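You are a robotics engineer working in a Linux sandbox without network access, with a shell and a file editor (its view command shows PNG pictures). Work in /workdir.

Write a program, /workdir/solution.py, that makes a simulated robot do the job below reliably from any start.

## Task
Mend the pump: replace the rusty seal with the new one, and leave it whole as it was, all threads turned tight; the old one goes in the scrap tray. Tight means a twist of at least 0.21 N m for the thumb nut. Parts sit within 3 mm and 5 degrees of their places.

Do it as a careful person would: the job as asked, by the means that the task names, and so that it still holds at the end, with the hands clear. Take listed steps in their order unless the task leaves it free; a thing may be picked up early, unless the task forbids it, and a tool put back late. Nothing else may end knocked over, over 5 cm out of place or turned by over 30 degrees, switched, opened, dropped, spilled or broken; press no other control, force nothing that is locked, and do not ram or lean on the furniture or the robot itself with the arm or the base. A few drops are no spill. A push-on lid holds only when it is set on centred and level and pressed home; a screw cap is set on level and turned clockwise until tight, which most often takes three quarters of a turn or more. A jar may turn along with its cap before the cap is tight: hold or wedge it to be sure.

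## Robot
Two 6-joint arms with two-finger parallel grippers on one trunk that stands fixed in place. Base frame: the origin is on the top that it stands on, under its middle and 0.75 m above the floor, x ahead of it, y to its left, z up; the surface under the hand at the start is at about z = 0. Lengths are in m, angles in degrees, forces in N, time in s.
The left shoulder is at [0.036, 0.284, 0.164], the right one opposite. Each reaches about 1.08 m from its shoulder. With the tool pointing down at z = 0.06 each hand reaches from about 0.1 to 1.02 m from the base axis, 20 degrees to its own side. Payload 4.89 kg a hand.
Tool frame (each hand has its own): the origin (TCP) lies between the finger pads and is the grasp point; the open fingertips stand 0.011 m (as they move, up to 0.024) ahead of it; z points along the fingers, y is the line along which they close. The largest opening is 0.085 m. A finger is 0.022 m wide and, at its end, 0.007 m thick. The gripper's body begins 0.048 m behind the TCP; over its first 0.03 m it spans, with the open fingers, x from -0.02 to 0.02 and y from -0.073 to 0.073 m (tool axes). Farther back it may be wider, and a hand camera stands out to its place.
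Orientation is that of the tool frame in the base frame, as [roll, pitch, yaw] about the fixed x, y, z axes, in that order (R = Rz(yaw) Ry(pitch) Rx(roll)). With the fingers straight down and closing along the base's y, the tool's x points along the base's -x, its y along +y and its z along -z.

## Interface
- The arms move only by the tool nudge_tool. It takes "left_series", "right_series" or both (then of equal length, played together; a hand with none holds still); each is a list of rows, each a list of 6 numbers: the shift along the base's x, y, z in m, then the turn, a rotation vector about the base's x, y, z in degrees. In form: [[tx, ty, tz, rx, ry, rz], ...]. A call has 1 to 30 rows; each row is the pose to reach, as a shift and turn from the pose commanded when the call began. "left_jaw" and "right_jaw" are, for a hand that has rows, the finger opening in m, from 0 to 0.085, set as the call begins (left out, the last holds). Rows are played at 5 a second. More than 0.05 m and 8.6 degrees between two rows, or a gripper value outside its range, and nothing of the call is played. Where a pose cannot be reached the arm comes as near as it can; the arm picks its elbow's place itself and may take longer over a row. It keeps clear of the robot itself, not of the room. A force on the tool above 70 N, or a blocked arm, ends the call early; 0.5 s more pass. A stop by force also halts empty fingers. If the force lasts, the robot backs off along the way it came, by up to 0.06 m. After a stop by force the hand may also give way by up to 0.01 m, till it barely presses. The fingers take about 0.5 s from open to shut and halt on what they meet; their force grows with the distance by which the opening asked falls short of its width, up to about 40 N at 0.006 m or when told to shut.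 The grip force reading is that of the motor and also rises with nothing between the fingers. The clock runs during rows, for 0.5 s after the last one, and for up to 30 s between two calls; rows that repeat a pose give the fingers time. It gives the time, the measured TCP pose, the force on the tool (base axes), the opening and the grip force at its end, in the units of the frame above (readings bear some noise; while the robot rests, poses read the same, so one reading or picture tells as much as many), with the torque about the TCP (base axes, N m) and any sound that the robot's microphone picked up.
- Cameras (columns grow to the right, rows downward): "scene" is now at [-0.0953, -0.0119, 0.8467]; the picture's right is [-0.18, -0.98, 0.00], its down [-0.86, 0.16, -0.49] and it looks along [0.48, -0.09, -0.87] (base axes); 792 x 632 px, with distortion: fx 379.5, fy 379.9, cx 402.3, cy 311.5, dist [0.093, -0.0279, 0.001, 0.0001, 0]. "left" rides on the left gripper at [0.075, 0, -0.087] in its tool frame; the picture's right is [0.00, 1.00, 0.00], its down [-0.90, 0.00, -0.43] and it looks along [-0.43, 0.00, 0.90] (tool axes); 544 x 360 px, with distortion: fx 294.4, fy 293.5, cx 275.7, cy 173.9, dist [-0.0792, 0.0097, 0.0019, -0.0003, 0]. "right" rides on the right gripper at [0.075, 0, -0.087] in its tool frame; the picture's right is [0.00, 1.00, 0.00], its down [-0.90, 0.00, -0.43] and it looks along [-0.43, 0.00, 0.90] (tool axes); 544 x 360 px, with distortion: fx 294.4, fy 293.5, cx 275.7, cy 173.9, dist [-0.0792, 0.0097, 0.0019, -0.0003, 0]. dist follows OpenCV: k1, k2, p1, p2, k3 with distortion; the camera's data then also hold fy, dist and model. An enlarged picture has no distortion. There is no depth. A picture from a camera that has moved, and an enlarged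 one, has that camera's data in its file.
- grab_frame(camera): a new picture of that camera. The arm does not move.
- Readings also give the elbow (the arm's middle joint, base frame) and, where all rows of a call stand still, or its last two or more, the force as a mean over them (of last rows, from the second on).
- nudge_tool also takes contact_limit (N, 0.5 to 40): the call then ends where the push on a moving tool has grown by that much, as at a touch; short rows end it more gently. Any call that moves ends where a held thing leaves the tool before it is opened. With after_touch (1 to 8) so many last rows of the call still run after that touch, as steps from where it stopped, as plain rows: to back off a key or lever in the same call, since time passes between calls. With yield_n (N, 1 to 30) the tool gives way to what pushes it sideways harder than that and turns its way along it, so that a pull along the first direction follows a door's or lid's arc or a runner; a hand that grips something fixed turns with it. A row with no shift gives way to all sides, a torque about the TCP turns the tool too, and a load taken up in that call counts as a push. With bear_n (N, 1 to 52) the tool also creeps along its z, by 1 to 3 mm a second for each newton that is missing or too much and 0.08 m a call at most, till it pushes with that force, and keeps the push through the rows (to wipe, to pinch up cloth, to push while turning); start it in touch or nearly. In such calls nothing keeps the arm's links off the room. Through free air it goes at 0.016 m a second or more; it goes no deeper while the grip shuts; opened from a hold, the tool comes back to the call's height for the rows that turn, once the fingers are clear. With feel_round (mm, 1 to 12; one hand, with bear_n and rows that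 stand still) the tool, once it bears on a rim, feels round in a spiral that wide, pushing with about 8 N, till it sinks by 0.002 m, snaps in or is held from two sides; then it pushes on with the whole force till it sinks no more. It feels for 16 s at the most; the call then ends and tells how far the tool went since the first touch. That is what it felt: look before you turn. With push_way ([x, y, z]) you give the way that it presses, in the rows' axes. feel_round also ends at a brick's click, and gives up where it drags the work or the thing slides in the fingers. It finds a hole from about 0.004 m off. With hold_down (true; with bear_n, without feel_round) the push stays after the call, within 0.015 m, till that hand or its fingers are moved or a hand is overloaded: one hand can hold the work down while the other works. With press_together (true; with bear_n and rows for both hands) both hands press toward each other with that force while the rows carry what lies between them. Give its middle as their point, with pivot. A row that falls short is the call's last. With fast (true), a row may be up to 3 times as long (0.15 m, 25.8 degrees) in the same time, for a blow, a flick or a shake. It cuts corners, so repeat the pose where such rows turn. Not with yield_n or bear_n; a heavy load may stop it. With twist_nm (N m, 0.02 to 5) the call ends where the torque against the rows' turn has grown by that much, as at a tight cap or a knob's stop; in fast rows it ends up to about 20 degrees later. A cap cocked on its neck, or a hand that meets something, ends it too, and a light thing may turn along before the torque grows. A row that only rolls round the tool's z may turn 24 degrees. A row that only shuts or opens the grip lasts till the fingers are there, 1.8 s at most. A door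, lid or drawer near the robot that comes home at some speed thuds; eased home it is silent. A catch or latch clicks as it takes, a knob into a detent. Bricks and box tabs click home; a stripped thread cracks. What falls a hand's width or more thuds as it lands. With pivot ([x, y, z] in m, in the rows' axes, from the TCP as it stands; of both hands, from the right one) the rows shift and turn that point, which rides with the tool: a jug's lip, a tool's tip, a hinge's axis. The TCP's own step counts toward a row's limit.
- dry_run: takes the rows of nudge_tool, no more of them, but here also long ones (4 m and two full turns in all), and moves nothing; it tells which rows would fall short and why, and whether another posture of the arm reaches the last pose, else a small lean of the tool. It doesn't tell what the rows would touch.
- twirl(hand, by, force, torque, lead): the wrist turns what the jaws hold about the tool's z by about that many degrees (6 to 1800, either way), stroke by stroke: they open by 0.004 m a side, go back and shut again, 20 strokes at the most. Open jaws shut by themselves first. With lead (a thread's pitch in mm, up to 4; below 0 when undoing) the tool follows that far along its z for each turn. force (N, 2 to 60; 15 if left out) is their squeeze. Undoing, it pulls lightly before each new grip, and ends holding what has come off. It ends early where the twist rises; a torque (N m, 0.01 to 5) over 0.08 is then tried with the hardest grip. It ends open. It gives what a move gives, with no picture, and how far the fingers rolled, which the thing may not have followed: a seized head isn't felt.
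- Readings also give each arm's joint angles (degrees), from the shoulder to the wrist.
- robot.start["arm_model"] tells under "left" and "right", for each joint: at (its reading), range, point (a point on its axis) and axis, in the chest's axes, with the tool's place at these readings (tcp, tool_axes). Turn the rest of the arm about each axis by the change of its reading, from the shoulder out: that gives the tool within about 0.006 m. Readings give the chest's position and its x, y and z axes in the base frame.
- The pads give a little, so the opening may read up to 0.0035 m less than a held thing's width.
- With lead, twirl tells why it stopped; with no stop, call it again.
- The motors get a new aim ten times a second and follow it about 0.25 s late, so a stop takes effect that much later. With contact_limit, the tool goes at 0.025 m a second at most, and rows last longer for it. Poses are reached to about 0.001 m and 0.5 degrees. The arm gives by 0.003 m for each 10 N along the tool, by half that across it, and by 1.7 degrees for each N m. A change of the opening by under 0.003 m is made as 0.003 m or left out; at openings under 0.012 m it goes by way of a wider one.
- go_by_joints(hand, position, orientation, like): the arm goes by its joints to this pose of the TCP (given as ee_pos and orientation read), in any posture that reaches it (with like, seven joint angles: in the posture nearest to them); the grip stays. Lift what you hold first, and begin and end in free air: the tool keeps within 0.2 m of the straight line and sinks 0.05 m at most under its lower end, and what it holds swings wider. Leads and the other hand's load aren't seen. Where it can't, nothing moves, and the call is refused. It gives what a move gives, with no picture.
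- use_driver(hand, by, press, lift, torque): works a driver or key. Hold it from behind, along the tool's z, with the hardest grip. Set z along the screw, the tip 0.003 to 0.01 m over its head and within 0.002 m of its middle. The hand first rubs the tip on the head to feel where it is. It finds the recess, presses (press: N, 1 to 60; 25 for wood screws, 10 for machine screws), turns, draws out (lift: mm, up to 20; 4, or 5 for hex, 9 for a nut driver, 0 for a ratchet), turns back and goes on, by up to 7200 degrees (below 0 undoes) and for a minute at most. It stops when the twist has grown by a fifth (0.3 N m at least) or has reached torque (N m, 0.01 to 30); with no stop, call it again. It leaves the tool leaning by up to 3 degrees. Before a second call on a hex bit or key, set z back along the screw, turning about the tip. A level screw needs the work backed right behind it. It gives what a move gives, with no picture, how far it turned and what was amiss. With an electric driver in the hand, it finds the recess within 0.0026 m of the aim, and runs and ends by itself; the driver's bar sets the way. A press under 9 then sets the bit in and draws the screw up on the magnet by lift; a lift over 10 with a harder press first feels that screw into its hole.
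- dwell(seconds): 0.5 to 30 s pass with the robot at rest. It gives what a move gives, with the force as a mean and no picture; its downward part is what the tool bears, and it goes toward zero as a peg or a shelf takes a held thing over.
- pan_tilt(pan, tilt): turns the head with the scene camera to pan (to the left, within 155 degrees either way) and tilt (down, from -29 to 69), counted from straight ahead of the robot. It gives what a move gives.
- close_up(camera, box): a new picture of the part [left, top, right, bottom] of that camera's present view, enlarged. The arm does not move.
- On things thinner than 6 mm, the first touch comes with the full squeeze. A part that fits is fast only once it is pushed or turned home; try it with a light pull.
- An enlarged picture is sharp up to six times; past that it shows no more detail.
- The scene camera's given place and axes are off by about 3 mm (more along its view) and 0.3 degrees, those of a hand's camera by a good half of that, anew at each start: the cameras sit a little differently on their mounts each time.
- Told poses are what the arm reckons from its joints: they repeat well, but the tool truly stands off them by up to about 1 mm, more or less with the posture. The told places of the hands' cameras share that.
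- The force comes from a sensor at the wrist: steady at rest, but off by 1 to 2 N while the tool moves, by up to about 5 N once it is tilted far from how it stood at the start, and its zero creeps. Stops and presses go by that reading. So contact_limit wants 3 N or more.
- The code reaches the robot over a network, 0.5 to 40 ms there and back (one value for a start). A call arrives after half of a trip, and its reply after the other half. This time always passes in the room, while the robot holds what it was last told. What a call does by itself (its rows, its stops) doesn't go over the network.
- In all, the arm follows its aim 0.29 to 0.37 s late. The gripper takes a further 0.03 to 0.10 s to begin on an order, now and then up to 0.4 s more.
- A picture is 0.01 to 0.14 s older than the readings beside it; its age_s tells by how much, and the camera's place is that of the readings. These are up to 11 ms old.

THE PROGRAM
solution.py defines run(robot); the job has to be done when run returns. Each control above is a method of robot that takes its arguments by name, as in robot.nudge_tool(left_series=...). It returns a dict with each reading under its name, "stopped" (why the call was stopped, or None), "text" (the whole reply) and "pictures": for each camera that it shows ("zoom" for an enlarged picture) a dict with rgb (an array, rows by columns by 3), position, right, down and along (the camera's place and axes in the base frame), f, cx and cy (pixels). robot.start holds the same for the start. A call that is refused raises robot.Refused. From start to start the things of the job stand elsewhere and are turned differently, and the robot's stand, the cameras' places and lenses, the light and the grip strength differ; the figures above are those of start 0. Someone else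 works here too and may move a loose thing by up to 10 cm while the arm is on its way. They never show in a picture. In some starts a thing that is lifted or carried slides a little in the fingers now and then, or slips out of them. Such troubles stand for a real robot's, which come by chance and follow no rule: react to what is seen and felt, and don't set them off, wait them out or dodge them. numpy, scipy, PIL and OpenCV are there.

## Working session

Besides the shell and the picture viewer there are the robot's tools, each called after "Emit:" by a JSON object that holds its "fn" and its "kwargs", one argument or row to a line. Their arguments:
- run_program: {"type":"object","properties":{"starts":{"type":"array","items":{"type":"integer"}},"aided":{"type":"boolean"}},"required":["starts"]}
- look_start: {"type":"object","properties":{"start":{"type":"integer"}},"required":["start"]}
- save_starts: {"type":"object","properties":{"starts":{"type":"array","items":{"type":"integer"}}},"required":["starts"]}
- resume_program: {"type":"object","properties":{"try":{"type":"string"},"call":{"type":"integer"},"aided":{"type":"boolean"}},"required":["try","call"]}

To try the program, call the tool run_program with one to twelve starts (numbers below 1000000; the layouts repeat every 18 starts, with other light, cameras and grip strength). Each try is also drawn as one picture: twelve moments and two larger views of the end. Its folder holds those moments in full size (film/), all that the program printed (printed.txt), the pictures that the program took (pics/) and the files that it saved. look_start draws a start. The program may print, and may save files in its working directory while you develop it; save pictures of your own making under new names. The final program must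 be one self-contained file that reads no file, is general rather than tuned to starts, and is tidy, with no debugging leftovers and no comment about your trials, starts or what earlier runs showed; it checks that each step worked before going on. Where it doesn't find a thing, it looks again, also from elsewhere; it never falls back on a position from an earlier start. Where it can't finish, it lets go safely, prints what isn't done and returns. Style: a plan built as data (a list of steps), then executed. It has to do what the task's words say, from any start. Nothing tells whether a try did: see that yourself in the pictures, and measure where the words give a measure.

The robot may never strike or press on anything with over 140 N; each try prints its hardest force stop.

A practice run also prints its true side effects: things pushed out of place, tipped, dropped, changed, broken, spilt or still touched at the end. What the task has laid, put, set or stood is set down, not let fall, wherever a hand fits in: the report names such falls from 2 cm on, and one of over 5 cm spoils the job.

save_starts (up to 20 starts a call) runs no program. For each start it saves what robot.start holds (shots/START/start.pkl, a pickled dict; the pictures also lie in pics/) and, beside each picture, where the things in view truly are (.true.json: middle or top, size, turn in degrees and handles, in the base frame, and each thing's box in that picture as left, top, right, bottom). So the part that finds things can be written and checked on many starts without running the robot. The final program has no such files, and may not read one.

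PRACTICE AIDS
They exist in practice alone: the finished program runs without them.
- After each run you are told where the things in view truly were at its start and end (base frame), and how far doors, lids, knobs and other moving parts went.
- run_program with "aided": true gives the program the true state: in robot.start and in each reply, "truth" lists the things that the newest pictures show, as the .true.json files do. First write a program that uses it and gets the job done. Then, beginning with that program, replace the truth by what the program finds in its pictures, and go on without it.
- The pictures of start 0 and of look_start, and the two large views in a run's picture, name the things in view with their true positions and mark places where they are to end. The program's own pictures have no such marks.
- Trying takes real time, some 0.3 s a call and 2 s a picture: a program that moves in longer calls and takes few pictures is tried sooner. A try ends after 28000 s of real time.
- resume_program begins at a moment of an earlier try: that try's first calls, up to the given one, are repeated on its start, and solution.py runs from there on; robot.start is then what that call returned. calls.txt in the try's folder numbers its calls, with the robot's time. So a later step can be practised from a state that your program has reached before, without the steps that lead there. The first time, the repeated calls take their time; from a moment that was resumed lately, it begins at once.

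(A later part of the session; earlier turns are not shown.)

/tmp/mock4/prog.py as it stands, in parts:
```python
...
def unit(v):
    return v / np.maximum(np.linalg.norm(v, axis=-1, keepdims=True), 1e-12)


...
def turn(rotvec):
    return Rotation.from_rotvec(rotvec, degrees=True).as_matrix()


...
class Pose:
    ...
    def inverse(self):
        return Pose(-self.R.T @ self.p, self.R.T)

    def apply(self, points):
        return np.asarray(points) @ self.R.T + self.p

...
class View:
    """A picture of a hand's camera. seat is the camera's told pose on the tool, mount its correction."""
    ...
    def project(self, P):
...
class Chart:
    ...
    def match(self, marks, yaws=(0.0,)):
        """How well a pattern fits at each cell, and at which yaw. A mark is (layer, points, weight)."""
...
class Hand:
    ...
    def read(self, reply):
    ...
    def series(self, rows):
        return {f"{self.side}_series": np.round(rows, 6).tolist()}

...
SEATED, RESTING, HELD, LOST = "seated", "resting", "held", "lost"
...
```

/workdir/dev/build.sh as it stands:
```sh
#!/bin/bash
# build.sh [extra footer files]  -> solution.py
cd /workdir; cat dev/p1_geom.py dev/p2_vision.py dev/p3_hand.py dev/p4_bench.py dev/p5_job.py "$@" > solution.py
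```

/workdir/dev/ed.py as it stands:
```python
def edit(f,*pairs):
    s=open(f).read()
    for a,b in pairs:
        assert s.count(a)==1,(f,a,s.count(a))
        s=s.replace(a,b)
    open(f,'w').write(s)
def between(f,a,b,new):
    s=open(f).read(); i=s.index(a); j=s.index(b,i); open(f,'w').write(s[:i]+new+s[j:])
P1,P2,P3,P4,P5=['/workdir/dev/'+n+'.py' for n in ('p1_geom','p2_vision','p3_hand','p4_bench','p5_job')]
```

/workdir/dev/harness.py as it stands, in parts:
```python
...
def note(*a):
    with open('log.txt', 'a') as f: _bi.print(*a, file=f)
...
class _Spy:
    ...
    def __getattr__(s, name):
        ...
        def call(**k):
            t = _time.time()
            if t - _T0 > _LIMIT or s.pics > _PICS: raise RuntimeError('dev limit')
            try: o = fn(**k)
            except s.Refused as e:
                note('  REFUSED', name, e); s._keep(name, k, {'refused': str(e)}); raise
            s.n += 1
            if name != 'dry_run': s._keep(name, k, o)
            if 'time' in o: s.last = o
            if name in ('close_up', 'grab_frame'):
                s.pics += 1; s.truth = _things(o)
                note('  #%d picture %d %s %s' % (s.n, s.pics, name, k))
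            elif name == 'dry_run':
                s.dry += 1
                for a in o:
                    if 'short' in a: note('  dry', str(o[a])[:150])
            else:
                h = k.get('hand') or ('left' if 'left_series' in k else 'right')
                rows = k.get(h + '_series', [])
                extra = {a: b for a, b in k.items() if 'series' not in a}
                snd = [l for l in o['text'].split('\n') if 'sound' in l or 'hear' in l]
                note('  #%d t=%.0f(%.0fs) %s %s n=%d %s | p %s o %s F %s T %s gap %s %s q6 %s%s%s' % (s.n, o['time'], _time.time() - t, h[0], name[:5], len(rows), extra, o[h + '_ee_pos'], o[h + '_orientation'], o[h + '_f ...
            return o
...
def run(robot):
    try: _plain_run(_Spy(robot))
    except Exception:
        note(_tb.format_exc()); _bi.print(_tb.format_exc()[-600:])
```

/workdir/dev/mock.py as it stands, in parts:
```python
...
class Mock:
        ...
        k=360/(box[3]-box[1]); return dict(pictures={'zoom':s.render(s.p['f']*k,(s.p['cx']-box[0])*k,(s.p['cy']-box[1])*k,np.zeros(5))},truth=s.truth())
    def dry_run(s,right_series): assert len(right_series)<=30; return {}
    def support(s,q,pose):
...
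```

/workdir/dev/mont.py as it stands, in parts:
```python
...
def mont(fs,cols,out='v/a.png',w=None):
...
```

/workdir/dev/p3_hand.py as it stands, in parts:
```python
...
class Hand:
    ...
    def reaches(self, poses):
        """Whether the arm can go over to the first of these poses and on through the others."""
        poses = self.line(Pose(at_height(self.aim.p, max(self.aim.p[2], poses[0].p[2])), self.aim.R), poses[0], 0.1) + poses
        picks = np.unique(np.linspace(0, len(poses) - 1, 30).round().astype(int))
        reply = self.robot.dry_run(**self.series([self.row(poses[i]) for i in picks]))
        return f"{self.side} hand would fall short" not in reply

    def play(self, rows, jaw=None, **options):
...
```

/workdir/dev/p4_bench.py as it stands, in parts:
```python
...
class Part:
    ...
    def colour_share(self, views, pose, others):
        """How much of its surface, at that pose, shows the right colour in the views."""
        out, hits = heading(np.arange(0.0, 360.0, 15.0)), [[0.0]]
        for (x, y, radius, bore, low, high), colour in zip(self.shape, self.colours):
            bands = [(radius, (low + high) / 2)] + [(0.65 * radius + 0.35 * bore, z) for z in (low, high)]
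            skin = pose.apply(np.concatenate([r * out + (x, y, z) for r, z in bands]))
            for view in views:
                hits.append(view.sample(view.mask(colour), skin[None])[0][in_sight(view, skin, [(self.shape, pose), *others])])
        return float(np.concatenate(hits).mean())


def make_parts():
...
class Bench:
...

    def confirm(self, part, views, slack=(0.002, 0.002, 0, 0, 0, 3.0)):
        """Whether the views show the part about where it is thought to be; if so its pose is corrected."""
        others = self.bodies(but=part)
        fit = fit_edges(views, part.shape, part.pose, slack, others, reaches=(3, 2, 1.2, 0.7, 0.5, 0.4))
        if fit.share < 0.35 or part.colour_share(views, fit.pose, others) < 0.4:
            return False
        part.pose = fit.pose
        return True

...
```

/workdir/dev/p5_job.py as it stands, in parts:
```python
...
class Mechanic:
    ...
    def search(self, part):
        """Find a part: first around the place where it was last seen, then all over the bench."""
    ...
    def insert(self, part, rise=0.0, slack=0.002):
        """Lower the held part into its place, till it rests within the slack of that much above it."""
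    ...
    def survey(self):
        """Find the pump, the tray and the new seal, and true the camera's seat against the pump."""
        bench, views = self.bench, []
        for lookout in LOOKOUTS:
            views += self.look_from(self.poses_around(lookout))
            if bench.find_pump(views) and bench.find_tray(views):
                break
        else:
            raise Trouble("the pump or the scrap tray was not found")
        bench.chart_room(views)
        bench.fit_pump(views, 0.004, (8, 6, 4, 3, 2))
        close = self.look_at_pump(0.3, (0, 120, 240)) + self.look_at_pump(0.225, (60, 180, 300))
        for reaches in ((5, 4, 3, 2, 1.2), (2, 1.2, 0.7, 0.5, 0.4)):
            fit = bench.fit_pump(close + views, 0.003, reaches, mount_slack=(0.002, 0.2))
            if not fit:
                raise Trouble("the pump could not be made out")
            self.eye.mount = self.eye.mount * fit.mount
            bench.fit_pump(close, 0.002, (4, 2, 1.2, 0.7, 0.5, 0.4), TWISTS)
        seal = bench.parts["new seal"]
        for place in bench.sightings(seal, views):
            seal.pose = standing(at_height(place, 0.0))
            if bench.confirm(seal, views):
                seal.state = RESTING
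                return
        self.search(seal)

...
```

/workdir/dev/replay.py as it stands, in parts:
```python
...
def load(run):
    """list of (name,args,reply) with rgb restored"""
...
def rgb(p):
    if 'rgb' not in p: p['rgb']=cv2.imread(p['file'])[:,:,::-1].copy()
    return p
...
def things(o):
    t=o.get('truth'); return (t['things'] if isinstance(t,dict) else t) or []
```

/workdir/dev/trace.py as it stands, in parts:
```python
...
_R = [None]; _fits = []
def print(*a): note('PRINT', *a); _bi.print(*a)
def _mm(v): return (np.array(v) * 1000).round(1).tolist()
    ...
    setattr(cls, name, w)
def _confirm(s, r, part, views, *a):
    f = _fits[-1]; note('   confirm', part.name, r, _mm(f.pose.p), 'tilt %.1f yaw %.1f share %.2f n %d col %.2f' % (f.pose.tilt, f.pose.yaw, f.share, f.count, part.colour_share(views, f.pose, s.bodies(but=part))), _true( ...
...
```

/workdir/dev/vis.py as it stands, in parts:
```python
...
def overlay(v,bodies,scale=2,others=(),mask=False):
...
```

```bash
cd /workdir; python3 - <<'E'
exec(open('dev/ed.py').read())
edit(P3,('''        picks = np.unique(np.linspace(0, len(poses) - 1, 30).round().astype(int))
        reply = self.robot.dry_run(**self.series([self.row(poses[i]) for i in picks]))
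        return f"{self.side} hand would fall short" not in reply
''','''        rows = [np.zeros(6)]
        for k in np.unique(np.linspace(0, len(poses) - 1, 30).round().astype(int)):
            row = self.row(poses[k])
            other_way = row - np.r_[0, 0, 0, 360 * unit(row[3:])]
            rows.append(min(row, other_way, key=lambda row: np.linalg.norm(row - rows[-1])))
        return f"{self.side} hand would fall short" not in self.robot.dry_run(**self.series(rows[1:]))
'''))
edit(P4,('''        for (x, y, radius, bore, low, high), colour in zip(self.shape, self.colours):
''','''        for (x, y, radius, bore, low, high), colour in zip(self.shape, self.colours):
            if colour == "dark":
                continue
'''),
('def confirm(self, part, views, slack=(0.002, 0.002, 0, 0, 0, 3.0)):','def confirm(self, part, views, slack=(0.002, 0.002, 0, 0, 0, 3.0), colour=0.4):'),
('fit.pose, others) < 0.4:','fit.pose, others) < colour:'))
edit(P5,('''            if bench.confirm(seal, views):
                seal.state = RESTING
                return
        self.search(seal)''','''            if bench.confirm(seal, views, colour=0.15):
                seal.state = RESTING
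                return
        seal.pose = None
        self.search(seal)'''))
edit('dev/trace.py',('def _confirm(s, r, part, views, *a):','def _confirm(s, r, part, views, *a, **k):'))
edit('dev/mock.py',('assert len(right_series)<=30; return {}','assert len(right_series)<=30 and np.abs(np.diff([[0]*6]+right_series,axis=0)).max()<90,right_series; return {}'))
edit('dev/harness.py',("                    if 'short' in a: note('  dry', str(o[a])[:150])","                    if 'short' in a: note('  dry', str(o[a])[str(o[a]).find('('):][:150])"))
edit('dev/trace.py',("def print(*a): note('PRINT', *a); _bi.print(*a)","""_said = []
def print(*a):
    note('PRINT', *a)
    if a not in _said: _bi.print(a[0][:110])
    _said.append(a)
    if _said.count(a) >= 3: raise RuntimeError('dev: same trouble thrice')"""))
edit('dev/harness.py',("_bi.print(_tb.format_exc()[-600:])","_bi.print(_tb.format_exc()[-150:])"))
E
export OMP_NUM_THREADS=1; python3 dev/mock.py 5 | cut -c1-200;  dev/build.sh dev/harness.py dev/trace.py
```

```text
The pump is mended.
sim 962 s, real 33 s, 140 pictures unused {}
rusty seal [-5.0, -210.0, -121.0] False | new seal [0.1, 0.0, 0.0] False | impeller [-0.0, 0.1, 0.0] False | shaft cap [0.0, -0.0, 0.0] True | diffuser [-0.1, 0.1, 0.0] False | cover [-0.1, -0.0, 0.0]
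```

Emit:
{"fn": "run_program", "kwargs": {
  "starts": [0,2,5,11,14,21],
  "aided": true
}}

```text
start 0: the program ran to its end; ended at 1133 s after 785 calls; force stops 0; side effects: none; picture: runs/012_start0/film.png
truly, at the start (base frame, m): new seal middle [0.097, -0.118, 0.006], turned -12.0 degrees; diffuser plate middle [0.145, 0.1, 0.158], turned -90.0 degrees; pump cover middle [0.154, 0.1, 0.176], turned -90.0 degrees; shaft cap middle [0.145, 0.1, 0.165], turned -90.0 degrees; thumb nut middle [0.207, 0.1, 0.169], turned -90.0 degrees; thumb nut middle [0.114, 0.154, 0.169], turned -90.0 degrees; thumb nut middle [0.114, 0.046, 0.169], turned -90.0 degrees; pump scrap top [0.155, -0.23, 0.004], turned -90.0 degrees; spares box middle [0.505, -0.34, 0.035], turned -96.0 degrees; leaflet middle [0.357, 0.308, 0.133], turned -88.0 degrees
truly, at the end (base frame, m): diffuser plate middle [0.146, 0.1, 0.158], turned -90.0 degrees; pump cover middle [0.155, 0.1, 0.176], turned -90.0 degrees; shaft cap middle [0.145, 0.1, 0.165], turned -90.0 degrees; thumb nut middle [0.207, 0.1, 0.169], turned 91.0 degrees; thumb nut middle [0.114, 0.153, 0.169], turned 120.0 degrees; thumb nut middle [0.114, 0.046, 0.169], turned 72.0 degrees; rusty seal middle [0.16, -0.233, 0.01], turned -70.0 degrees; pump scrap top [0.155, -0.23, 0.004], turned -90.0 degrees; spares box middle [0.505, -0.34, 0.035], turned -96.0 degrees
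The pump is mended.

start 2: the program ran to its end; ended at 1213 s after 878 calls; force stops 0; side effects: none; picture: runs/012_start2/film.png
truly, at the start (base frame, m): new seal middle [0.088, 0.171, 0.006], turned -123.0 degrees; diffuser plate middle [0.195, 0.1, 0.158], turned -90.0 degrees; pump cover middle [0.204, 0.1, 0.176], turned -90.0 degrees; shaft cap middle [0.195, 0.1, 0.165], turned -90.0 degrees; thumb nut middle [0.257, 0.1, 0.169], turned -90.0 degrees; thumb nut middle [0.164, 0.154, 0.169], turned -90.0 degrees; thumb nut middle [0.164, 0.046, 0.169], turned -90.0 degrees; spare pump motor middle [0.196, 0.089, 0.09], turned -90.0 degrees; leaflet middle [0.422, 0.36, 0.133], turned -94.0 degrees; scrap tray middle [0.167, -0.083, 0.014], turned -124.0 degrees
truly, at the end (base frame, m): diffuser plate middle [0.195, 0.1, 0.158], turned -90.0 degrees; pump cover middle [0.204, 0.101, 0.176], turned -90.0 degrees; shaft cap middle [0.195, 0.1, 0.165], turned -90.0 degrees; thumb nut middle [0.257, 0.1, 0.169], turned 86.0 degrees; thumb nut middle [0.164, 0.154, 0.169], turned 117.0 degrees; thumb nut middle [0.164, 0.046, 0.169], turned 91.0 degrees; rusty seal middle [0.17, -0.086, 0.01], turned -90.0 degrees; pump scrap top [0.167, -0.083, 0.004], turned -123.0 degrees
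fit the cover: the cover slipped out of the fingers
The pump is mended.

start 5: the program ran to its end; ended at 1143 s after 799 calls; force stops 0; side effects: none; picture: runs/012_start5/film.png
truly, at the start (base frame, m): new seal middle [0.031, -0.206, 0.006], turned -1.0 degrees; diffuser plate middle [0.195, 0.1, 0.158], turned -90.0 degrees; pump cover middle [0.204, 0.1, 0.176], turned -90.0 degrees; shaft cap middle [0.195, 0.1, 0.165], turned -90.0 degrees; thumb nut middle [0.257, 0.1, 0.169], turned -90.0 degrees; thumb nut middle [0.164, 0.154, 0.169], turned -90.0 degrees; thumb nut middle [0.164, 0.046, 0.169], turned -90.0 degrees; pump scrap top [0.215, -0.095, 0.004], turned -32.0 degrees; leaflet middle [0.467, 0.293, 0.133], turned -88.0 degrees; spares box middle [0.555, -0.34, 0.035], turned -96.0 degrees
truly, at the end (base frame, m): diffuser plate middle [0.196, 0.101, 0.158], turned -91.0 degrees; pump cover middle [0.205, 0.1, 0.176], turned -90.0 degrees; shaft cap middle [0.195, 0.1, 0.165], turned -90.0 degrees; thumb nut middle [0.257, 0.1, 0.169], turned 83.0 degrees; thumb nut middle [0.164, 0.154, 0.169], turned 117.0 degrees; thumb nut middle [0.164, 0.046, 0.169], turned 95.0 degrees; rusty seal middle [0.219, -0.094, 0.01], turned -89.0 degrees; pump scrap top [0.215, -0.095, 0.004], turned -32.0 degrees
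The pump is mended.

start 11: the program ran to its end; ended at 1138 s after 757 calls; force stops 0; side effects: none; picture: runs/012_start11/film.png
truly, at the start (base frame, m): new seal middle [0.385, 0.012, 0.006], turned 63.0 degrees; pump cover middle [0.154, 0.05, 0.176], turned -90.0 degrees; thumb nut middle [0.207, 0.05, 0.169], turned -90.0 degrees; thumb nut middle [0.114, 0.104, 0.169], turned -90.0 degrees; thumb nut middle [0.114, -0.004, 0.169], turned -90.0 degrees; leaflet middle [0.374, 0.328, 0.133], turned -91.0 degrees
truly, at the end (base frame, m): new seal middle [0.145, 0.05, 0.131], turned 67.0 degrees; diffuser plate middle [0.145, 0.05, 0.158], turned -90.0 degrees; pump cover middle [0.154, 0.05, 0.176], turned -91.0 degrees; shaft cap middle [0.145, 0.05, 0.165], turned -90.0 degrees; thumb nut middle [0.207, 0.049, 0.169], turned 89.0 degrees; thumb nut middle [0.114, 0.104, 0.169], turned 119.0 degrees; thumb nut middle [0.114, -0.004, 0.169], turned 95.0 degrees
The pump is mended.

start 14: the program ran to its end; ended at 667 s after 493 calls; force stops 0; side effects: none; picture: runs/012_start14/film.png
truly, at the start (base frame, m): new seal middle [-0.002, -0.194, 0.006], turned -136.0 degrees; pump cover middle [0.154, 0.0, 0.176], turned -90.0 degrees; thumb nut middle [0.207, 0.0, 0.169], turned -90.0 degrees; thumb nut middle [0.114, 0.054, 0.169], turned -90.0 degrees; thumb nut middle [0.114, -0.054, 0.169], turned -90.0 degrees; spares box middle [0.505, -0.44, 0.035], turned -96.0 degrees
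truly, at the end (base frame, m): new seal middle [-0.002, -0.194, 0.006], turned -136.0 degrees; diffuser plate middle [0.299, -0.034, 0.011], turned -70.0 degrees; pump cover middle [0.483, -0.026, 0.022], turned -90.0 degrees; thumb nut middle [0.37, -0.098, 0.008], turned -112.0 degrees; thumb nut middle [0.346, -0.162, 0.008], turned -137.0 degrees; rusty seal middle [0.145, 0.0, 0.131], turned -90.0 degrees; pump scrap top [0.205, -0.174, 0.004], turned 66.0 degrees; spare pump motor middle [0.146, -0.011, 0.09], turned -90.0 degrees; scrap tray middle [0.205, -0.174, 0.014], turned 66.0 degrees; leaflet middle [0.372, 0.36, 0.133], turned -100.0 degrees
put the rusty seal in the scrap tray: the fingers did not get hold of the rusty seal
meError('dev: same trouble thrice')
                            ^^^^^^^^^^^^^^^^^^^^^^^^^^^^^^^^^^^^^^^^^^^^^^
RuntimeError: dev: same trouble thrice

start 21: the program ran to its end; ended at 1185 s after 807 calls; force stops 0; side effects: none; picture: runs/012_start21/film.png
truly, at the start (base frame, m): new seal middle [0.344, 0.208, 0.006], turned 106.0 degrees; pump cover middle [0.204, 0.15, 0.176], turned -90.0 degrees; thumb nut middle [0.257, 0.15, 0.169], turned -90.0 degrees; thumb nut middle [0.164, 0.204, 0.169], turned -90.0 degrees; thumb nut middle [0.164, 0.096, 0.169], turned -90.0 degrees; pump scrap top [0.089, -0.119, 0.004], turned 14.0 degrees; leaflet middle [0.5, 0.313, 0.133], turned -89.0 degrees
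truly, at the end (base frame, m): new seal middle [0.195, 0.15, 0.131], turned 120.0 degrees; diffuser plate middle [0.195, 0.15, 0.158], turned -90.0 degrees; pump cover middle [0.204, 0.15, 0.176], turned -90.0 degrees; shaft cap middle [0.195, 0.15, 0.165], turned -69.0 degrees; thumb nut middle [0.257, 0.15, 0.169], turned 88.0 degrees; thumb nut middle [0.164, 0.204, 0.169], turned 109.0 degrees; thumb nut middle [0.164, 0.096, 0.169], turned 61.0 degrees; rusty seal middle [0.09, -0.122, 0.01], turned -103.0 degrees; pump scrap top [0.089, -0.119, 0.004], turned 14.0 degrees
unscrew nut 2: the nut 2 slipped out of the fingers
The pump is mended.
```

View /workdir/runs/012_start0/film.png

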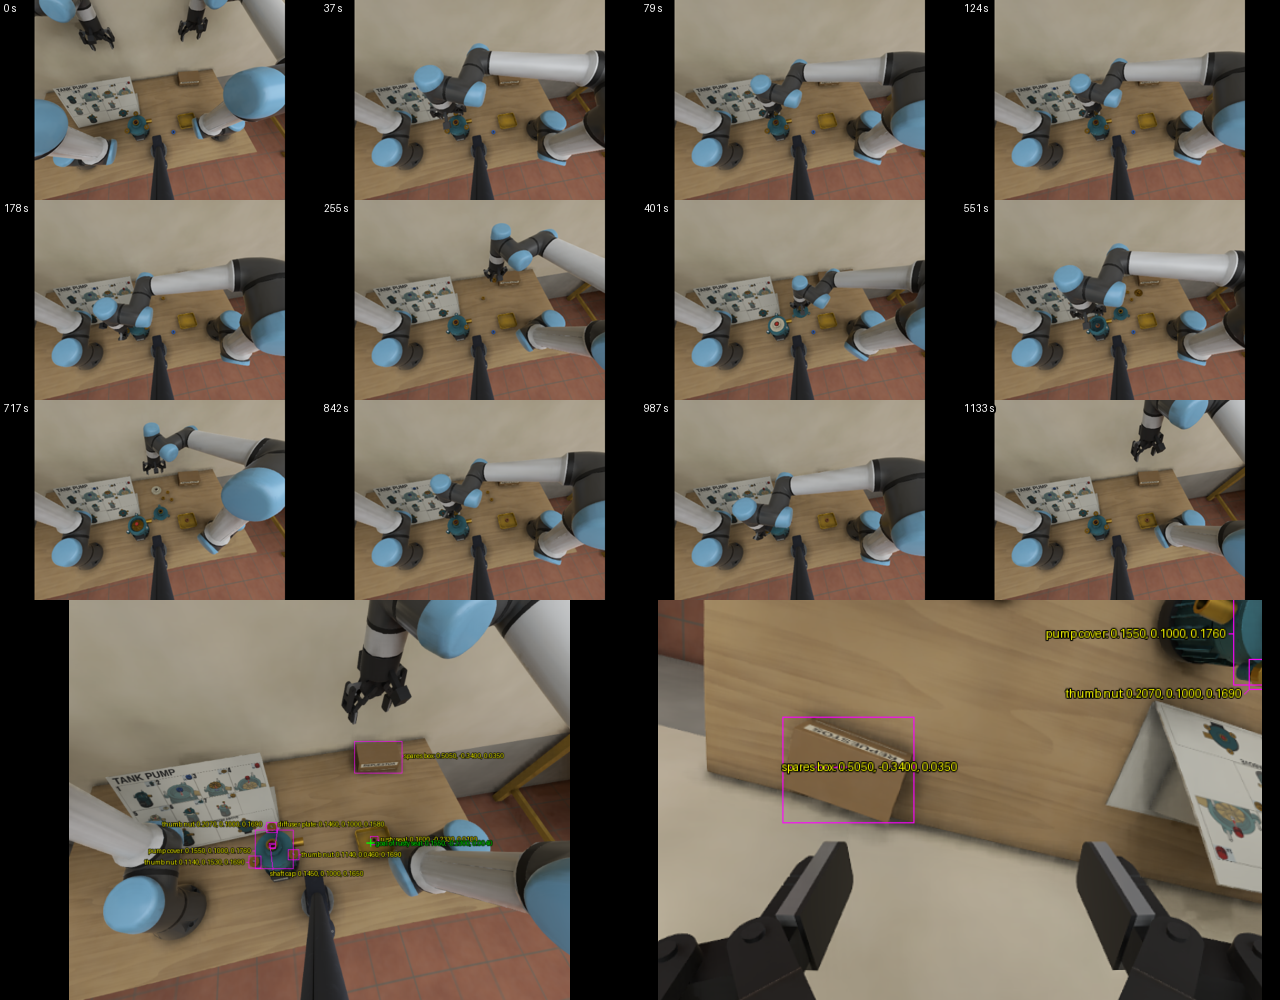

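```bash
cd /workdir; cat > dev/lg.py <<'E'
import sys,re
# lg.py run "from-regex" "to-regex" : compact log
run,a,b=sys.argv[1:4]; on=False; skip=int(sys.argv[4]) if len(sys.argv)>4 else 0
for l in open(f'/workdir/runs/{run}/log.txt'):
    if on and re.search(b,l): break
    if not on and re.search(a,l):
        if skip: skip-=1; continue
        on=True
    if on:
        l=re.sub(r"\(\d+s\) r nudge",'',l.rstrip()); l=re.sub(r"\{'camera.*",'',l).replace("'right_jaw'",'jaw').replace("'contact_limit'",'cl').replace(' {} |','').replace(', ',' ')
        l=re.sub(r' o \[(\S+) (\S+) (\S+)\]',lambda m:' o[%.1f %s %s]'%(((float(m[1]))%360-180),m[2],m[3]),l)
        if ' picture ' in l and '-p' not in sys.argv: continue
        print(l[:215])
E
python3 dev/lg.py 012_start14 "STEP put the rusty" "PRINT" 
```

```text
STEP put the rusty seal in the scrap tray
  #356 t=531 n=3 p [0.1448 -0.0001 0.2999] o[0.3 0.2 115.2] F [0.5 0.4 -0.4] T [-0.05 0.09 -0.02] gap 0.0853 0.1 q6 125.2
  #357 t=533 n=6 p [0.2057 -0.1777 0.2994] o[0.0 -0.2 90.0] F [0.7 0.0 -0.4] T [-0.01 0.11 -0.01] gap 0.0853 0.0 q6 120.5
  #361 t=536 n=13 p [0.2068 -0.1783 0.2998] o[-0.2 -0.1 -179.9] F [0.7 0.1 -0.5] T [-0.01 0.11 -0.01] gap 0.0853 0.0 q6 30.2
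   tray True ([206.0 -174.0 0.0] 68.00000000000001)
   chose [144.5 -0.0 151.6] yaw 180 lean 0 dry 78
  #365 t=539 n=6 p [0.1443 0.0002 0.3001] o[0.1 -0.1 179.9] F [-0.2 0.4 -0.5] T [-0.05 -0.03 -0.01] gap 0.0853 0.1 q6 60.5
  #366 t=540 n=3 {jaw: 0.0398} | p [0.1445 0.0003 0.2515] o[0.1 -0.1 179.9] F [0.1 0.9 -0.3] T [-0.14 0.03 0.0] gap 0.0405 0.1 q6 60.5
   confirm rusty seal True [144.6 0.4 125.0] tilt 0.0 yaw 0.1 share 0.79 n 135 col 0.56 TRUE [0.145 0.0 0.131] tilt 0 yaw -90.0
  #368 t=542 n=3 p [0.1443 0.0005 0.1913] o[-0.1 0.1 179.9] F [1.0 0.6 -0.5] T [-0.07 0.15 -0.01] gap 0.0405 0.0 q6 60.6
   confirm rusty seal True [144.9 0.3 125.0] tilt 0.0 yaw 0.1 share 0.85 n 133 col 0.60 TRUE [0.145 0.0 0.131] tilt 0 yaw -90.0
  #370 t=544 n=10 {cl: 6} | p [0.145 0.0003 0.1519] o[-0.1 0.1 179.9] F [0.3 0.6 -0.2] T [-0.08 0.05 0.02] gap 0.0405 0.1 q6 60.5
   confirm rusty seal True [144.8 0.3 125.0] tilt 0.0 yaw 0.1 share 0.85 n 133 col 0.58 TRUE [0.145 0.0 0.131] tilt 0 yaw -90.0
  #372 t=546 n=1 {jaw: 0.0} | p [0.145 0.0003 0.1519] o[-0.1 0.1 179.9] F [0.7 0.8 -0.1] T [-0.11 0.1 0.02] gap 0.0258 40.9 q6 60.5
   confirm rusty seal False [144.9 0.1 125.0] tilt 0.0 yaw 0.1 share 0.87 n 133 col 0.23 TRUE [0.145 0.0 0.131] tilt 0 yaw -90.0
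  #374 t=547 n=1 {jaw: 0.0398} | p [0.145 0.0003 0.1519] o[-0.1 0.1 179.9] F [0.3 0.4 0.1] T [-0.05 0.05 0.01] gap 0.0394 0.1 q6 60.5
  #375 t=548 n=3 p [0.1447 0.0 0.2118] o[-0.1 0.1 179.9] F [0.6 -0.1 -0.5] T [0.01 0.08 -0.02] gap 0.0394 0.0 q6 60.5
```

```bash
cd /workdir; cat > dev/stats.py <<'E'
import sys,re,glob,collections,numpy as np
C=collections.defaultdict(list); G=collections.defaultdict(list); P=[]
for r in sorted(sum((glob.glob(f'/workdir/runs/{a}_*') for a in sys.argv[1:]),[])):
    for l in open(r+'/log.txt'):
        m=re.match(r'   confirm (.*?) (True|False) (\[.*?\]) tilt (\S+) yaw (\S+) share (\S+) n (\d+) col (\S+)(?: TRUE (\[.*?\]))?',l)
        if m:
            n=re.sub(r' \d','',m[1]); e=np.hypot(*(np.array(eval(m[3]))[:2]-1000*np.array(eval(m[9]))[:2])) if m[9] else np.nan
            C[n,m[2]].append((float(m[6]),float(m[8]),e,int(m[7])))
            if m[2]=='False': print(r[-11:],l.strip()[:170])
        m=re.match(r'   grip (.*?) (\[.*?\]) tilt (\S+) steady (\S+) slid (\S+) n (\d+) slid at (\[.*?\])',l)
        if m:
            G[re.sub(r' \d','',m[1])].append((float(m[4]),float(m[5])))
            if float(m[5])>float(m[4])+0.04 or float(m[4])<0.55: print(r[-11:],l.strip()[:220])
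        m=re.match(r'   pump (\S+) (\[.*?\]) yaw (\S+) share (\S+) n \d+ views (\d+)',l)
        if m: P.append((int(m[5]),float(m[4]),float(m[3]),m[1]=='True'))
q=lambda a:np.nanpercentile(a,[0,10,50,100]).round(2)
for k,v in sorted(C.items()):
    v=np.array(v); print(k,len(v),'share',q(v[:,0]),'col',q(v[:,1]),'err',q(v[:,2])[2:],'n',v[:,3].min())
for k,v in G.items(): v=np.array(v); print('grip',k,len(v),q(v[:,0]),q(v[:,1]-v[:,0]))
P=np.array(P)
for n in (1,2): print('pump',n,q(P[P[:,0]==n,1]),q(P[P[:,0]==n,2]),P[P[:,0]==n,3].mean())
E
python3 dev/stats.py 012; grep -h -E "MOCK|PRINT|REFUSED" runs/012*/log.txt; grep -h STOP runs/012*/log.txt | sed 's/.*STOP//' | sed 's/[0-9.]\+/N/g' | cut -c1-80 | sort | uniq -c;  grep -h -o "\['.*sound.*\]" runs/012*/log.txt | sort | uniq -c; grep -h " dry " runs/012*/log.txt | grep -v chose | cut -c1-100 | sed 's/[0-9.]\+/N/g' | sort | uniq -c
```

```text
/012_start0 grip shaft cap [-1.1, -0.2, 29.5] tilt 178.4 steady 0.65 slid 0.75 n 69 slid at [-1.1, -0.2, 29.5] world [372.4, -34.5, 48.1] TRUE [0.37, -0.034, 0.058] tilt 0 yaw -90.0
/012_start0 grip shaft cap [-0.4, -0.2, 27.2] tilt 179.8 steady 0.78 slid 0.85 n 69 slid at [-1.6, -0.2, 28.6] world [145.5, 99.2, 190.4] TRUE [0.145, 0.1, 0.198] tilt 0 yaw -90.0
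012_start11 grip nut 1 [0.5, -0.1, 27.2] tilt 180.0 steady 0.83 slid 0.88 n 79 slid at [0.1, -0.2, 28.3] world [368.7, -98.0, 49.5] TRUE [0.369, -0.098, 0.058] tilt 0 yaw -112.0
012_start11 grip shaft cap [-1.4, -0.1, 29.6] tilt 178.6 steady 0.67 slid 0.76 n 69 slid at [-1.4, -0.1, 29.6] world [316.2, -65.6, 46.8] TRUE [0.314, -0.065, 0.057] tilt 0 yaw -90.0
012_start11 grip shaft cap [-1.7, -0.2, 29.3] tilt 178.6 steady 0.82 slid 0.91 n 69 slid at [-1.7, -0.2, 29.3] world [146.6, 49.6, 187.9] TRUE [0.145, 0.05, 0.198] tilt 0 yaw -90.0
012_start11 grip nut 1 [0.2, -0.2, 26.7] tilt 179.8 steady 0.88 slid 0.93 n 86 slid at [-0.2, -0.2, 27.4] world [207.0, 49.2, 190.8] TRUE [0.207, 0.05, 0.199] tilt 0 yaw 97.0
012_start14 grip nut 1 [0.4, 0.0, 27.1] tilt 180.0 steady 0.82 slid 0.90 n 78 slid at [-0.2, 0.1, 28.1] world [370.1, -98.5, 50.1] TRUE [0.37, -0.098, 0.057] tilt 0 yaw -112.0
012_start14 grip shaft cap [0.9, 0.1, 26.7] tilt 179.9 steady 0.82 slid 0.89 n 69 slid at [-0.9, 0.0, 29.0] world [394.5, -209.9, 50.3] TRUE [0.395, -0.21, 0.058] tilt 0 yaw -90.0
012_start14 confirm rusty seal False [144.9, 0.1, 125.0] tilt 0.0 yaw 0.1 share 0.87 n 133 col 0.23 TRUE [0.145, 0.0, 0.131] tilt 0 yaw -90.0
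012_start14 confirm rusty seal False [145.0, 0.6, 124.7] tilt 0.7 yaw -0.0 share 0.87 n 129 col 0.25 TRUE [0.145, 0.0, 0.131] tilt 0 yaw -90.0
012_start14 confirm rusty seal False [144.7, 0.5, 124.9] tilt 0.4 yaw -0.0 share 0.86 n 133 col 0.25 TRUE [0.145, 0.0, 0.131] tilt 0 yaw -90.0
/012_start2 grip nut 1 [0.1, 0.0, 27.0] tilt 179.9 steady 0.83 slid 0.88 n 80 slid at [-1.1, -0.0, 28.8] world [369.6, -97.9, 49.9] TRUE [0.37, -0.098, 0.058] tilt 0 yaw -113.0
/012_start2 grip nut 3 [-0.3, 0.0, 26.9] tilt 180.0 steady 0.82 slid 0.87 n 81 slid at [-1.1, 0.0, 27.8] world [393.7, -162.3, 49.6] TRUE [0.394, -0.162, 0.058] tilt 0 yaw -113.0
/012_start2 grip shaft cap [-1.4, 0.1, 27.6] tilt 178.6 steady 0.74 slid 0.82 n 69 slid at [-1.4, 0.1, 27.6] world [306.8, -81.9, 48.4] TRUE [0.305, -0.082, 0.057] tilt 0 yaw -90.0
/012_start2 grip shaft cap [-1.4, 0.1, 28.7] tilt 178.8 steady 0.72 slid 0.82 n 69 slid at [-1.4, 0.1, 28.7] world [196.8, 99.5, 187.9] TRUE [0.195, 0.1, 0.197] tilt 0 yaw -90.0
/012_start2 grip cover [-0.2, 0.0, 54.4] tilt 179.5 steady 0.48 slid 0.75 n 632 slid at [-0.2, 0.0, 54.4] world [194.4, 99.6, 188.9] TRUE [0.204, 0.099, 0.211] tilt 0 yaw -92.0
012_start21 grip nut 2 [-1.2, -0.1, 29.4] tilt 178.7 steady 0.74 slid 0.88 n 100 slid at [-1.2, -0.1, 29.4] world [323.0, -145.8, 47.3] TRUE [0.323, -0.146, 0.056] tilt 0 yaw -143.0
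012_start21 grip nut 3 [0.3, -0.1, 27.1] tilt 179.9 steady 0.78 slid 0.86 n 100 slid at [-0.2, -0.1, 28.2] world [393.8, -162.2, 49.9] TRUE [0.394, -0.162, 0.058] tilt 0 yaw -137.0
012_start21 grip shaft cap [-2.6, -0.3, 29.3] tilt 178.5 steady 0.74 slid 0.92 n 66 slid at [-2.6, -0.3, 29.3] world [372.6, -34.3, 47.2] TRUE [0.371, -0.034, 0.058] tilt 0 yaw -72.0
012_start21 grip shaft cap [-1.6, -0.2, 29.3] tilt 178.7 steady 0.74 slid 0.84 n 59 slid at [-1.6, -0.2, 29.3] world [197.1, 149.8, 187.3] TRUE [0.195, 0.15, 0.198] tilt 0 yaw -72.0
/012_start5 grip nut 1 [-0.1, -0.2, 28.3] tilt 179.4 steady 0.76 slid 0.87 n 82 slid at [-0.1, -0.2, 28.3] world [369.7, -98.1, 49.4] TRUE [0.369, -0.098, 0.058] tilt 0 yaw -112.0
/012_start5 grip shaft cap [-1.6, -0.2, 29.3] tilt 178.9 steady 0.80 slid 0.89 n 69 slid at [-1.6, -0.2, 29.3] world [372.0, -34.1, 47.7] TRUE [0.37, -0.034, 0.058] tilt 0 yaw -90.0
/012_start5 grip new seal [-0.3, -0.1, 28.5] tilt 170.0 steady 0.62 slid 0.68 n 149 slid at [-1.0, 0.0, 29.6] world [306.0, -25.5, 51.0] TRUE [0.306, -0.026, 0.057] tilt 0 yaw -31.0
/012_start5 grip shaft cap [-0.9, -0.2, 28.7] tilt 178.9 steady 0.80 slid 0.89 n 69 slid at [-0.9, -0.2, 28.7] world [196.8, 100.3, 188.8] TRUE [0.196, 0.1, 0.198] tilt 1 yaw -90.0
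('cover', 'True') 60 share [0.7  0.73 0.76 0.8 ] col [0.77 0.79 0.82 0.87] err [ 9.3  10.05] n 578.0
('diffuser', 'True') 55 share [0.69 0.74 0.79 0.87] col [0.8  0.86 0.91 0.98] err [0.51 1.04] n 294.0
('impeller', 'True') 55 share [0.67 0.72 0.75 0.87] col [0.78 0.83 0.93 0.99] err [0.57 1.61] n 192.0
('new seal', 'True') 36 share [0.73 0.75 0.82 0.88] col [0.4  0.55 0.77 0.98] err [0.54 2.76] n 124.0
('nut', 'True') 196 share [0.69 0.74 0.83 0.88] col [0.6  0.78 0.87 0.97] err [0.51 1.61] n 80.0
('rusty seal', 'False') 3 share [0.86 0.86 0.87 0.87] col [0.23 0.23 0.25 0.25] err [0.58 0.6 ] n 129.0
('rusty seal', 'True') 36 share [0.77 0.78 0.84 0.88] col [0.56 0.56 0.73 0.91] err [0.57 1.17] n 133.0
('shaft cap', 'True') 55 share [0.58 0.71 0.78 0.86] col [0.64 0.68 0.75 0.91] err [0.45 1.7 ] n 62.0
grip nut 42 [0.74 0.82 0.86 0.95] [-0.05  0.    0.01  0.14]
grip cover 11 [0.48 0.74 0.78 0.81] [0.   0.   0.   0.27]
grip diffuser 11 [0.68 0.7  0.72 0.76] [-0.03 -0.02  0.    0.03]
grip shaft cap 11 [0.65 0.67 0.74 0.82] [0.07 0.07 0.09 0.18]
grip impeller 11 [0.74 0.75 0.79 0.83] [0.01 0.01 0.03 0.04]
grip rusty seal 5 [0.73 0.74 0.79 0.8 ] [0.   0.   0.01 0.04]
grip new seal 6 [0.62 0.67 0.74 0.77] [-0.18 -0.14 -0.07  0.06]
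pump 1 [0.59 0.6  0.66 0.84] [-0.46 -0.2  -0.05  0.17] 1.0
pump 2 [0.56 0.58 0.62 0.78] [-0.6  -0.12 -0.04  0.14] 1.0
PRINT The pump is mended.
PRINT The pump is mended.
PRINT put the rusty seal in the scrap tray: the fingers did not get hold of the rusty seal
PRINT put the rusty seal in the scrap tray: the fingers did not get hold of the rusty seal
PRINT put the rusty seal in the scrap tray: the fingers did not get hold of the rusty seal
PRINT fit the cover: the cover slipped out of the fingers
PRINT The pump is mended.
PRINT unscrew nut 2: the nut 2 slipped out of the fingers
PRINT The pump is mended.
PRINT The pump is mended.
    101  stopped in row N (right hand): the force on the tool changed by as much as was 
      2  stopped in row N (right hand): the held thing left the tool; the commanded pose
     18  stopped in row N (right hand): the torque grew by the amount asked; the command
     60   dry (row N: the arm would meet the robot's body; short by N m and N degrees; no clear postu
```

```bash
cd /workdir; cat dev/replay.py; cat > dev/ev.py <<'E'
# offline access to a full run: list of (view, following log line)
import sys,re,glob,json; sys.path.insert(0,'/workdir/dev')
exec(open('/workdir/dev/vis.py').read()); exec(open('/workdir/dev/p3_hand.py').read()); exec(open('/workdir/dev/p4_bench.py').read())
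def run_items(run):
    run='/workdir/runs/'+run; L=open(run+'/log.txt').read().split('\n'); mount=I
    for l in L:
        m=re.search(r'mount (\[.*?\]) \[(.*?)\]',l)
        if m: mount=mount*Pose(np.array(eval(m[1]))/1000,turn(np.array(m[2].split(),float)))
    R=load(run); s=R[0][2]; p=dict(s['pictures']['right'],rgb=np.zeros((4,4,3)))
    tool=Pose(np.array(s['right_ee_pos']),Rotation.from_euler('xyz',s['right_orientation'],degrees=True).as_matrix())
    seat=tool.inverse()*View(p,I,I,0).camera; pics=[]; gap=.085
    for n,a,o in R:
        if 'right_finger_gap' in o: gap=o['right_finger_gap']
        if n in('grab_frame','close_up'): pics.append((list(o['pictures'].values())[0],gap,things(o)))
    def view(k):
        p,gap,T=pics[k-1]; p=rgb(p); v=View(p,seat,mount,gap); v.raw=p['rgb']; v.things=T; return v
    items=[]; k=0
    for l in L:
        m=re.search(r' picture (\d+)',l)
        if m: k=int(m[1])
        elif not l.startswith('  #'): items.append((k,l))
    return view,items
E
cat > dev/t6.py <<'E'
exec(open('dev/ev.py').read())
ims=[]; P=make_parts()
for run in ('012_start21','012_start0'):
    view,items=run_items(run)
    for k,l in items:
        m=re.match(r'   (grip|grasped) (shaft cap) (\[.*?\])',l)
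        if m:
            v=view(k); part=P[m[2]]; g=Pose(np.array(eval(m[3]))/1000,np.diag([1.,-1,-1]))
            im=overlay(v,[(part.shape,v.tool*g)],4); c=(v.project((v.tool*g).apply(part.middle))*4).astype(int)
            ims.append(im[max(c[1]-200,0):c[1]+200,c[0]-200:c[0]+200]); print(k,l[:60])
mont(ims,4,'v/a.png')
E
python3 dev/t6.py
```

```text
import pickle,glob,cv2,numpy as np
def load(run):
    """list of (name,args,reply) with rgb restored"""
    out=[]
    with open(run+'/replies.pkl','rb') as f:
        while True:
            try: out.append(pickle.load(f))
            except EOFError: break
    fs=[f for f in sorted(glob.glob(run+'/pics/*.png'),key=lambda f:int(f.split('/')[-1].split('_')[0])) if not f.split('/')[-1].startswith('000_')]
    k=0
    for name,a,o in out:
        if name=='start':
            for c,p in o['pictures'].items(): p['file']=f'{run}/pics/000_{c}.png'
        elif o.get('pictures'):
            for c,p in o['pictures'].items():
                p['file']=fs[k] if k<len(fs) else None; k+=1
    return out
def rgb(p):
    if 'rgb' not in p: p['rgb']=cv2.imread(p['file'])[:,:,::-1].copy()
    return p
def pictures(run):
    """list of (picture, reply)"""
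    return [(rgb(list(o['pictures'].values())[0]),o) for n,a,o in load(run) if n in('grab_frame','close_up')]
def things(o):
    t=o.get('truth'); return (t['things'] if isinstance(t,dict) else t) or []
62    grasped shaft cap [-0.0, -0.1, 26.9] tilt 179.9
63    grip shaft cap [-2.6, -0.3, 29.3] tilt 178.5 steady 0.74 
104    grasped shaft cap [1.0, -0.3, 26.0] tilt 179.8
105    grip shaft cap [-1.6, -0.2, 29.3] tilt 178.7 steady 0.74 
51    grasped shaft cap [0.8, -0.1, 26.9] tilt 179.6
52    grip shaft cap [-1.1, -0.2, 29.5] tilt 178.4 steady 0.65 
93    grasped shaft cap [-0.4, -0.1, 27.2] tilt 179.9
94    grip shaft cap [-0.4, -0.2, 27.2] tilt 179.8 steady 0.78 
```

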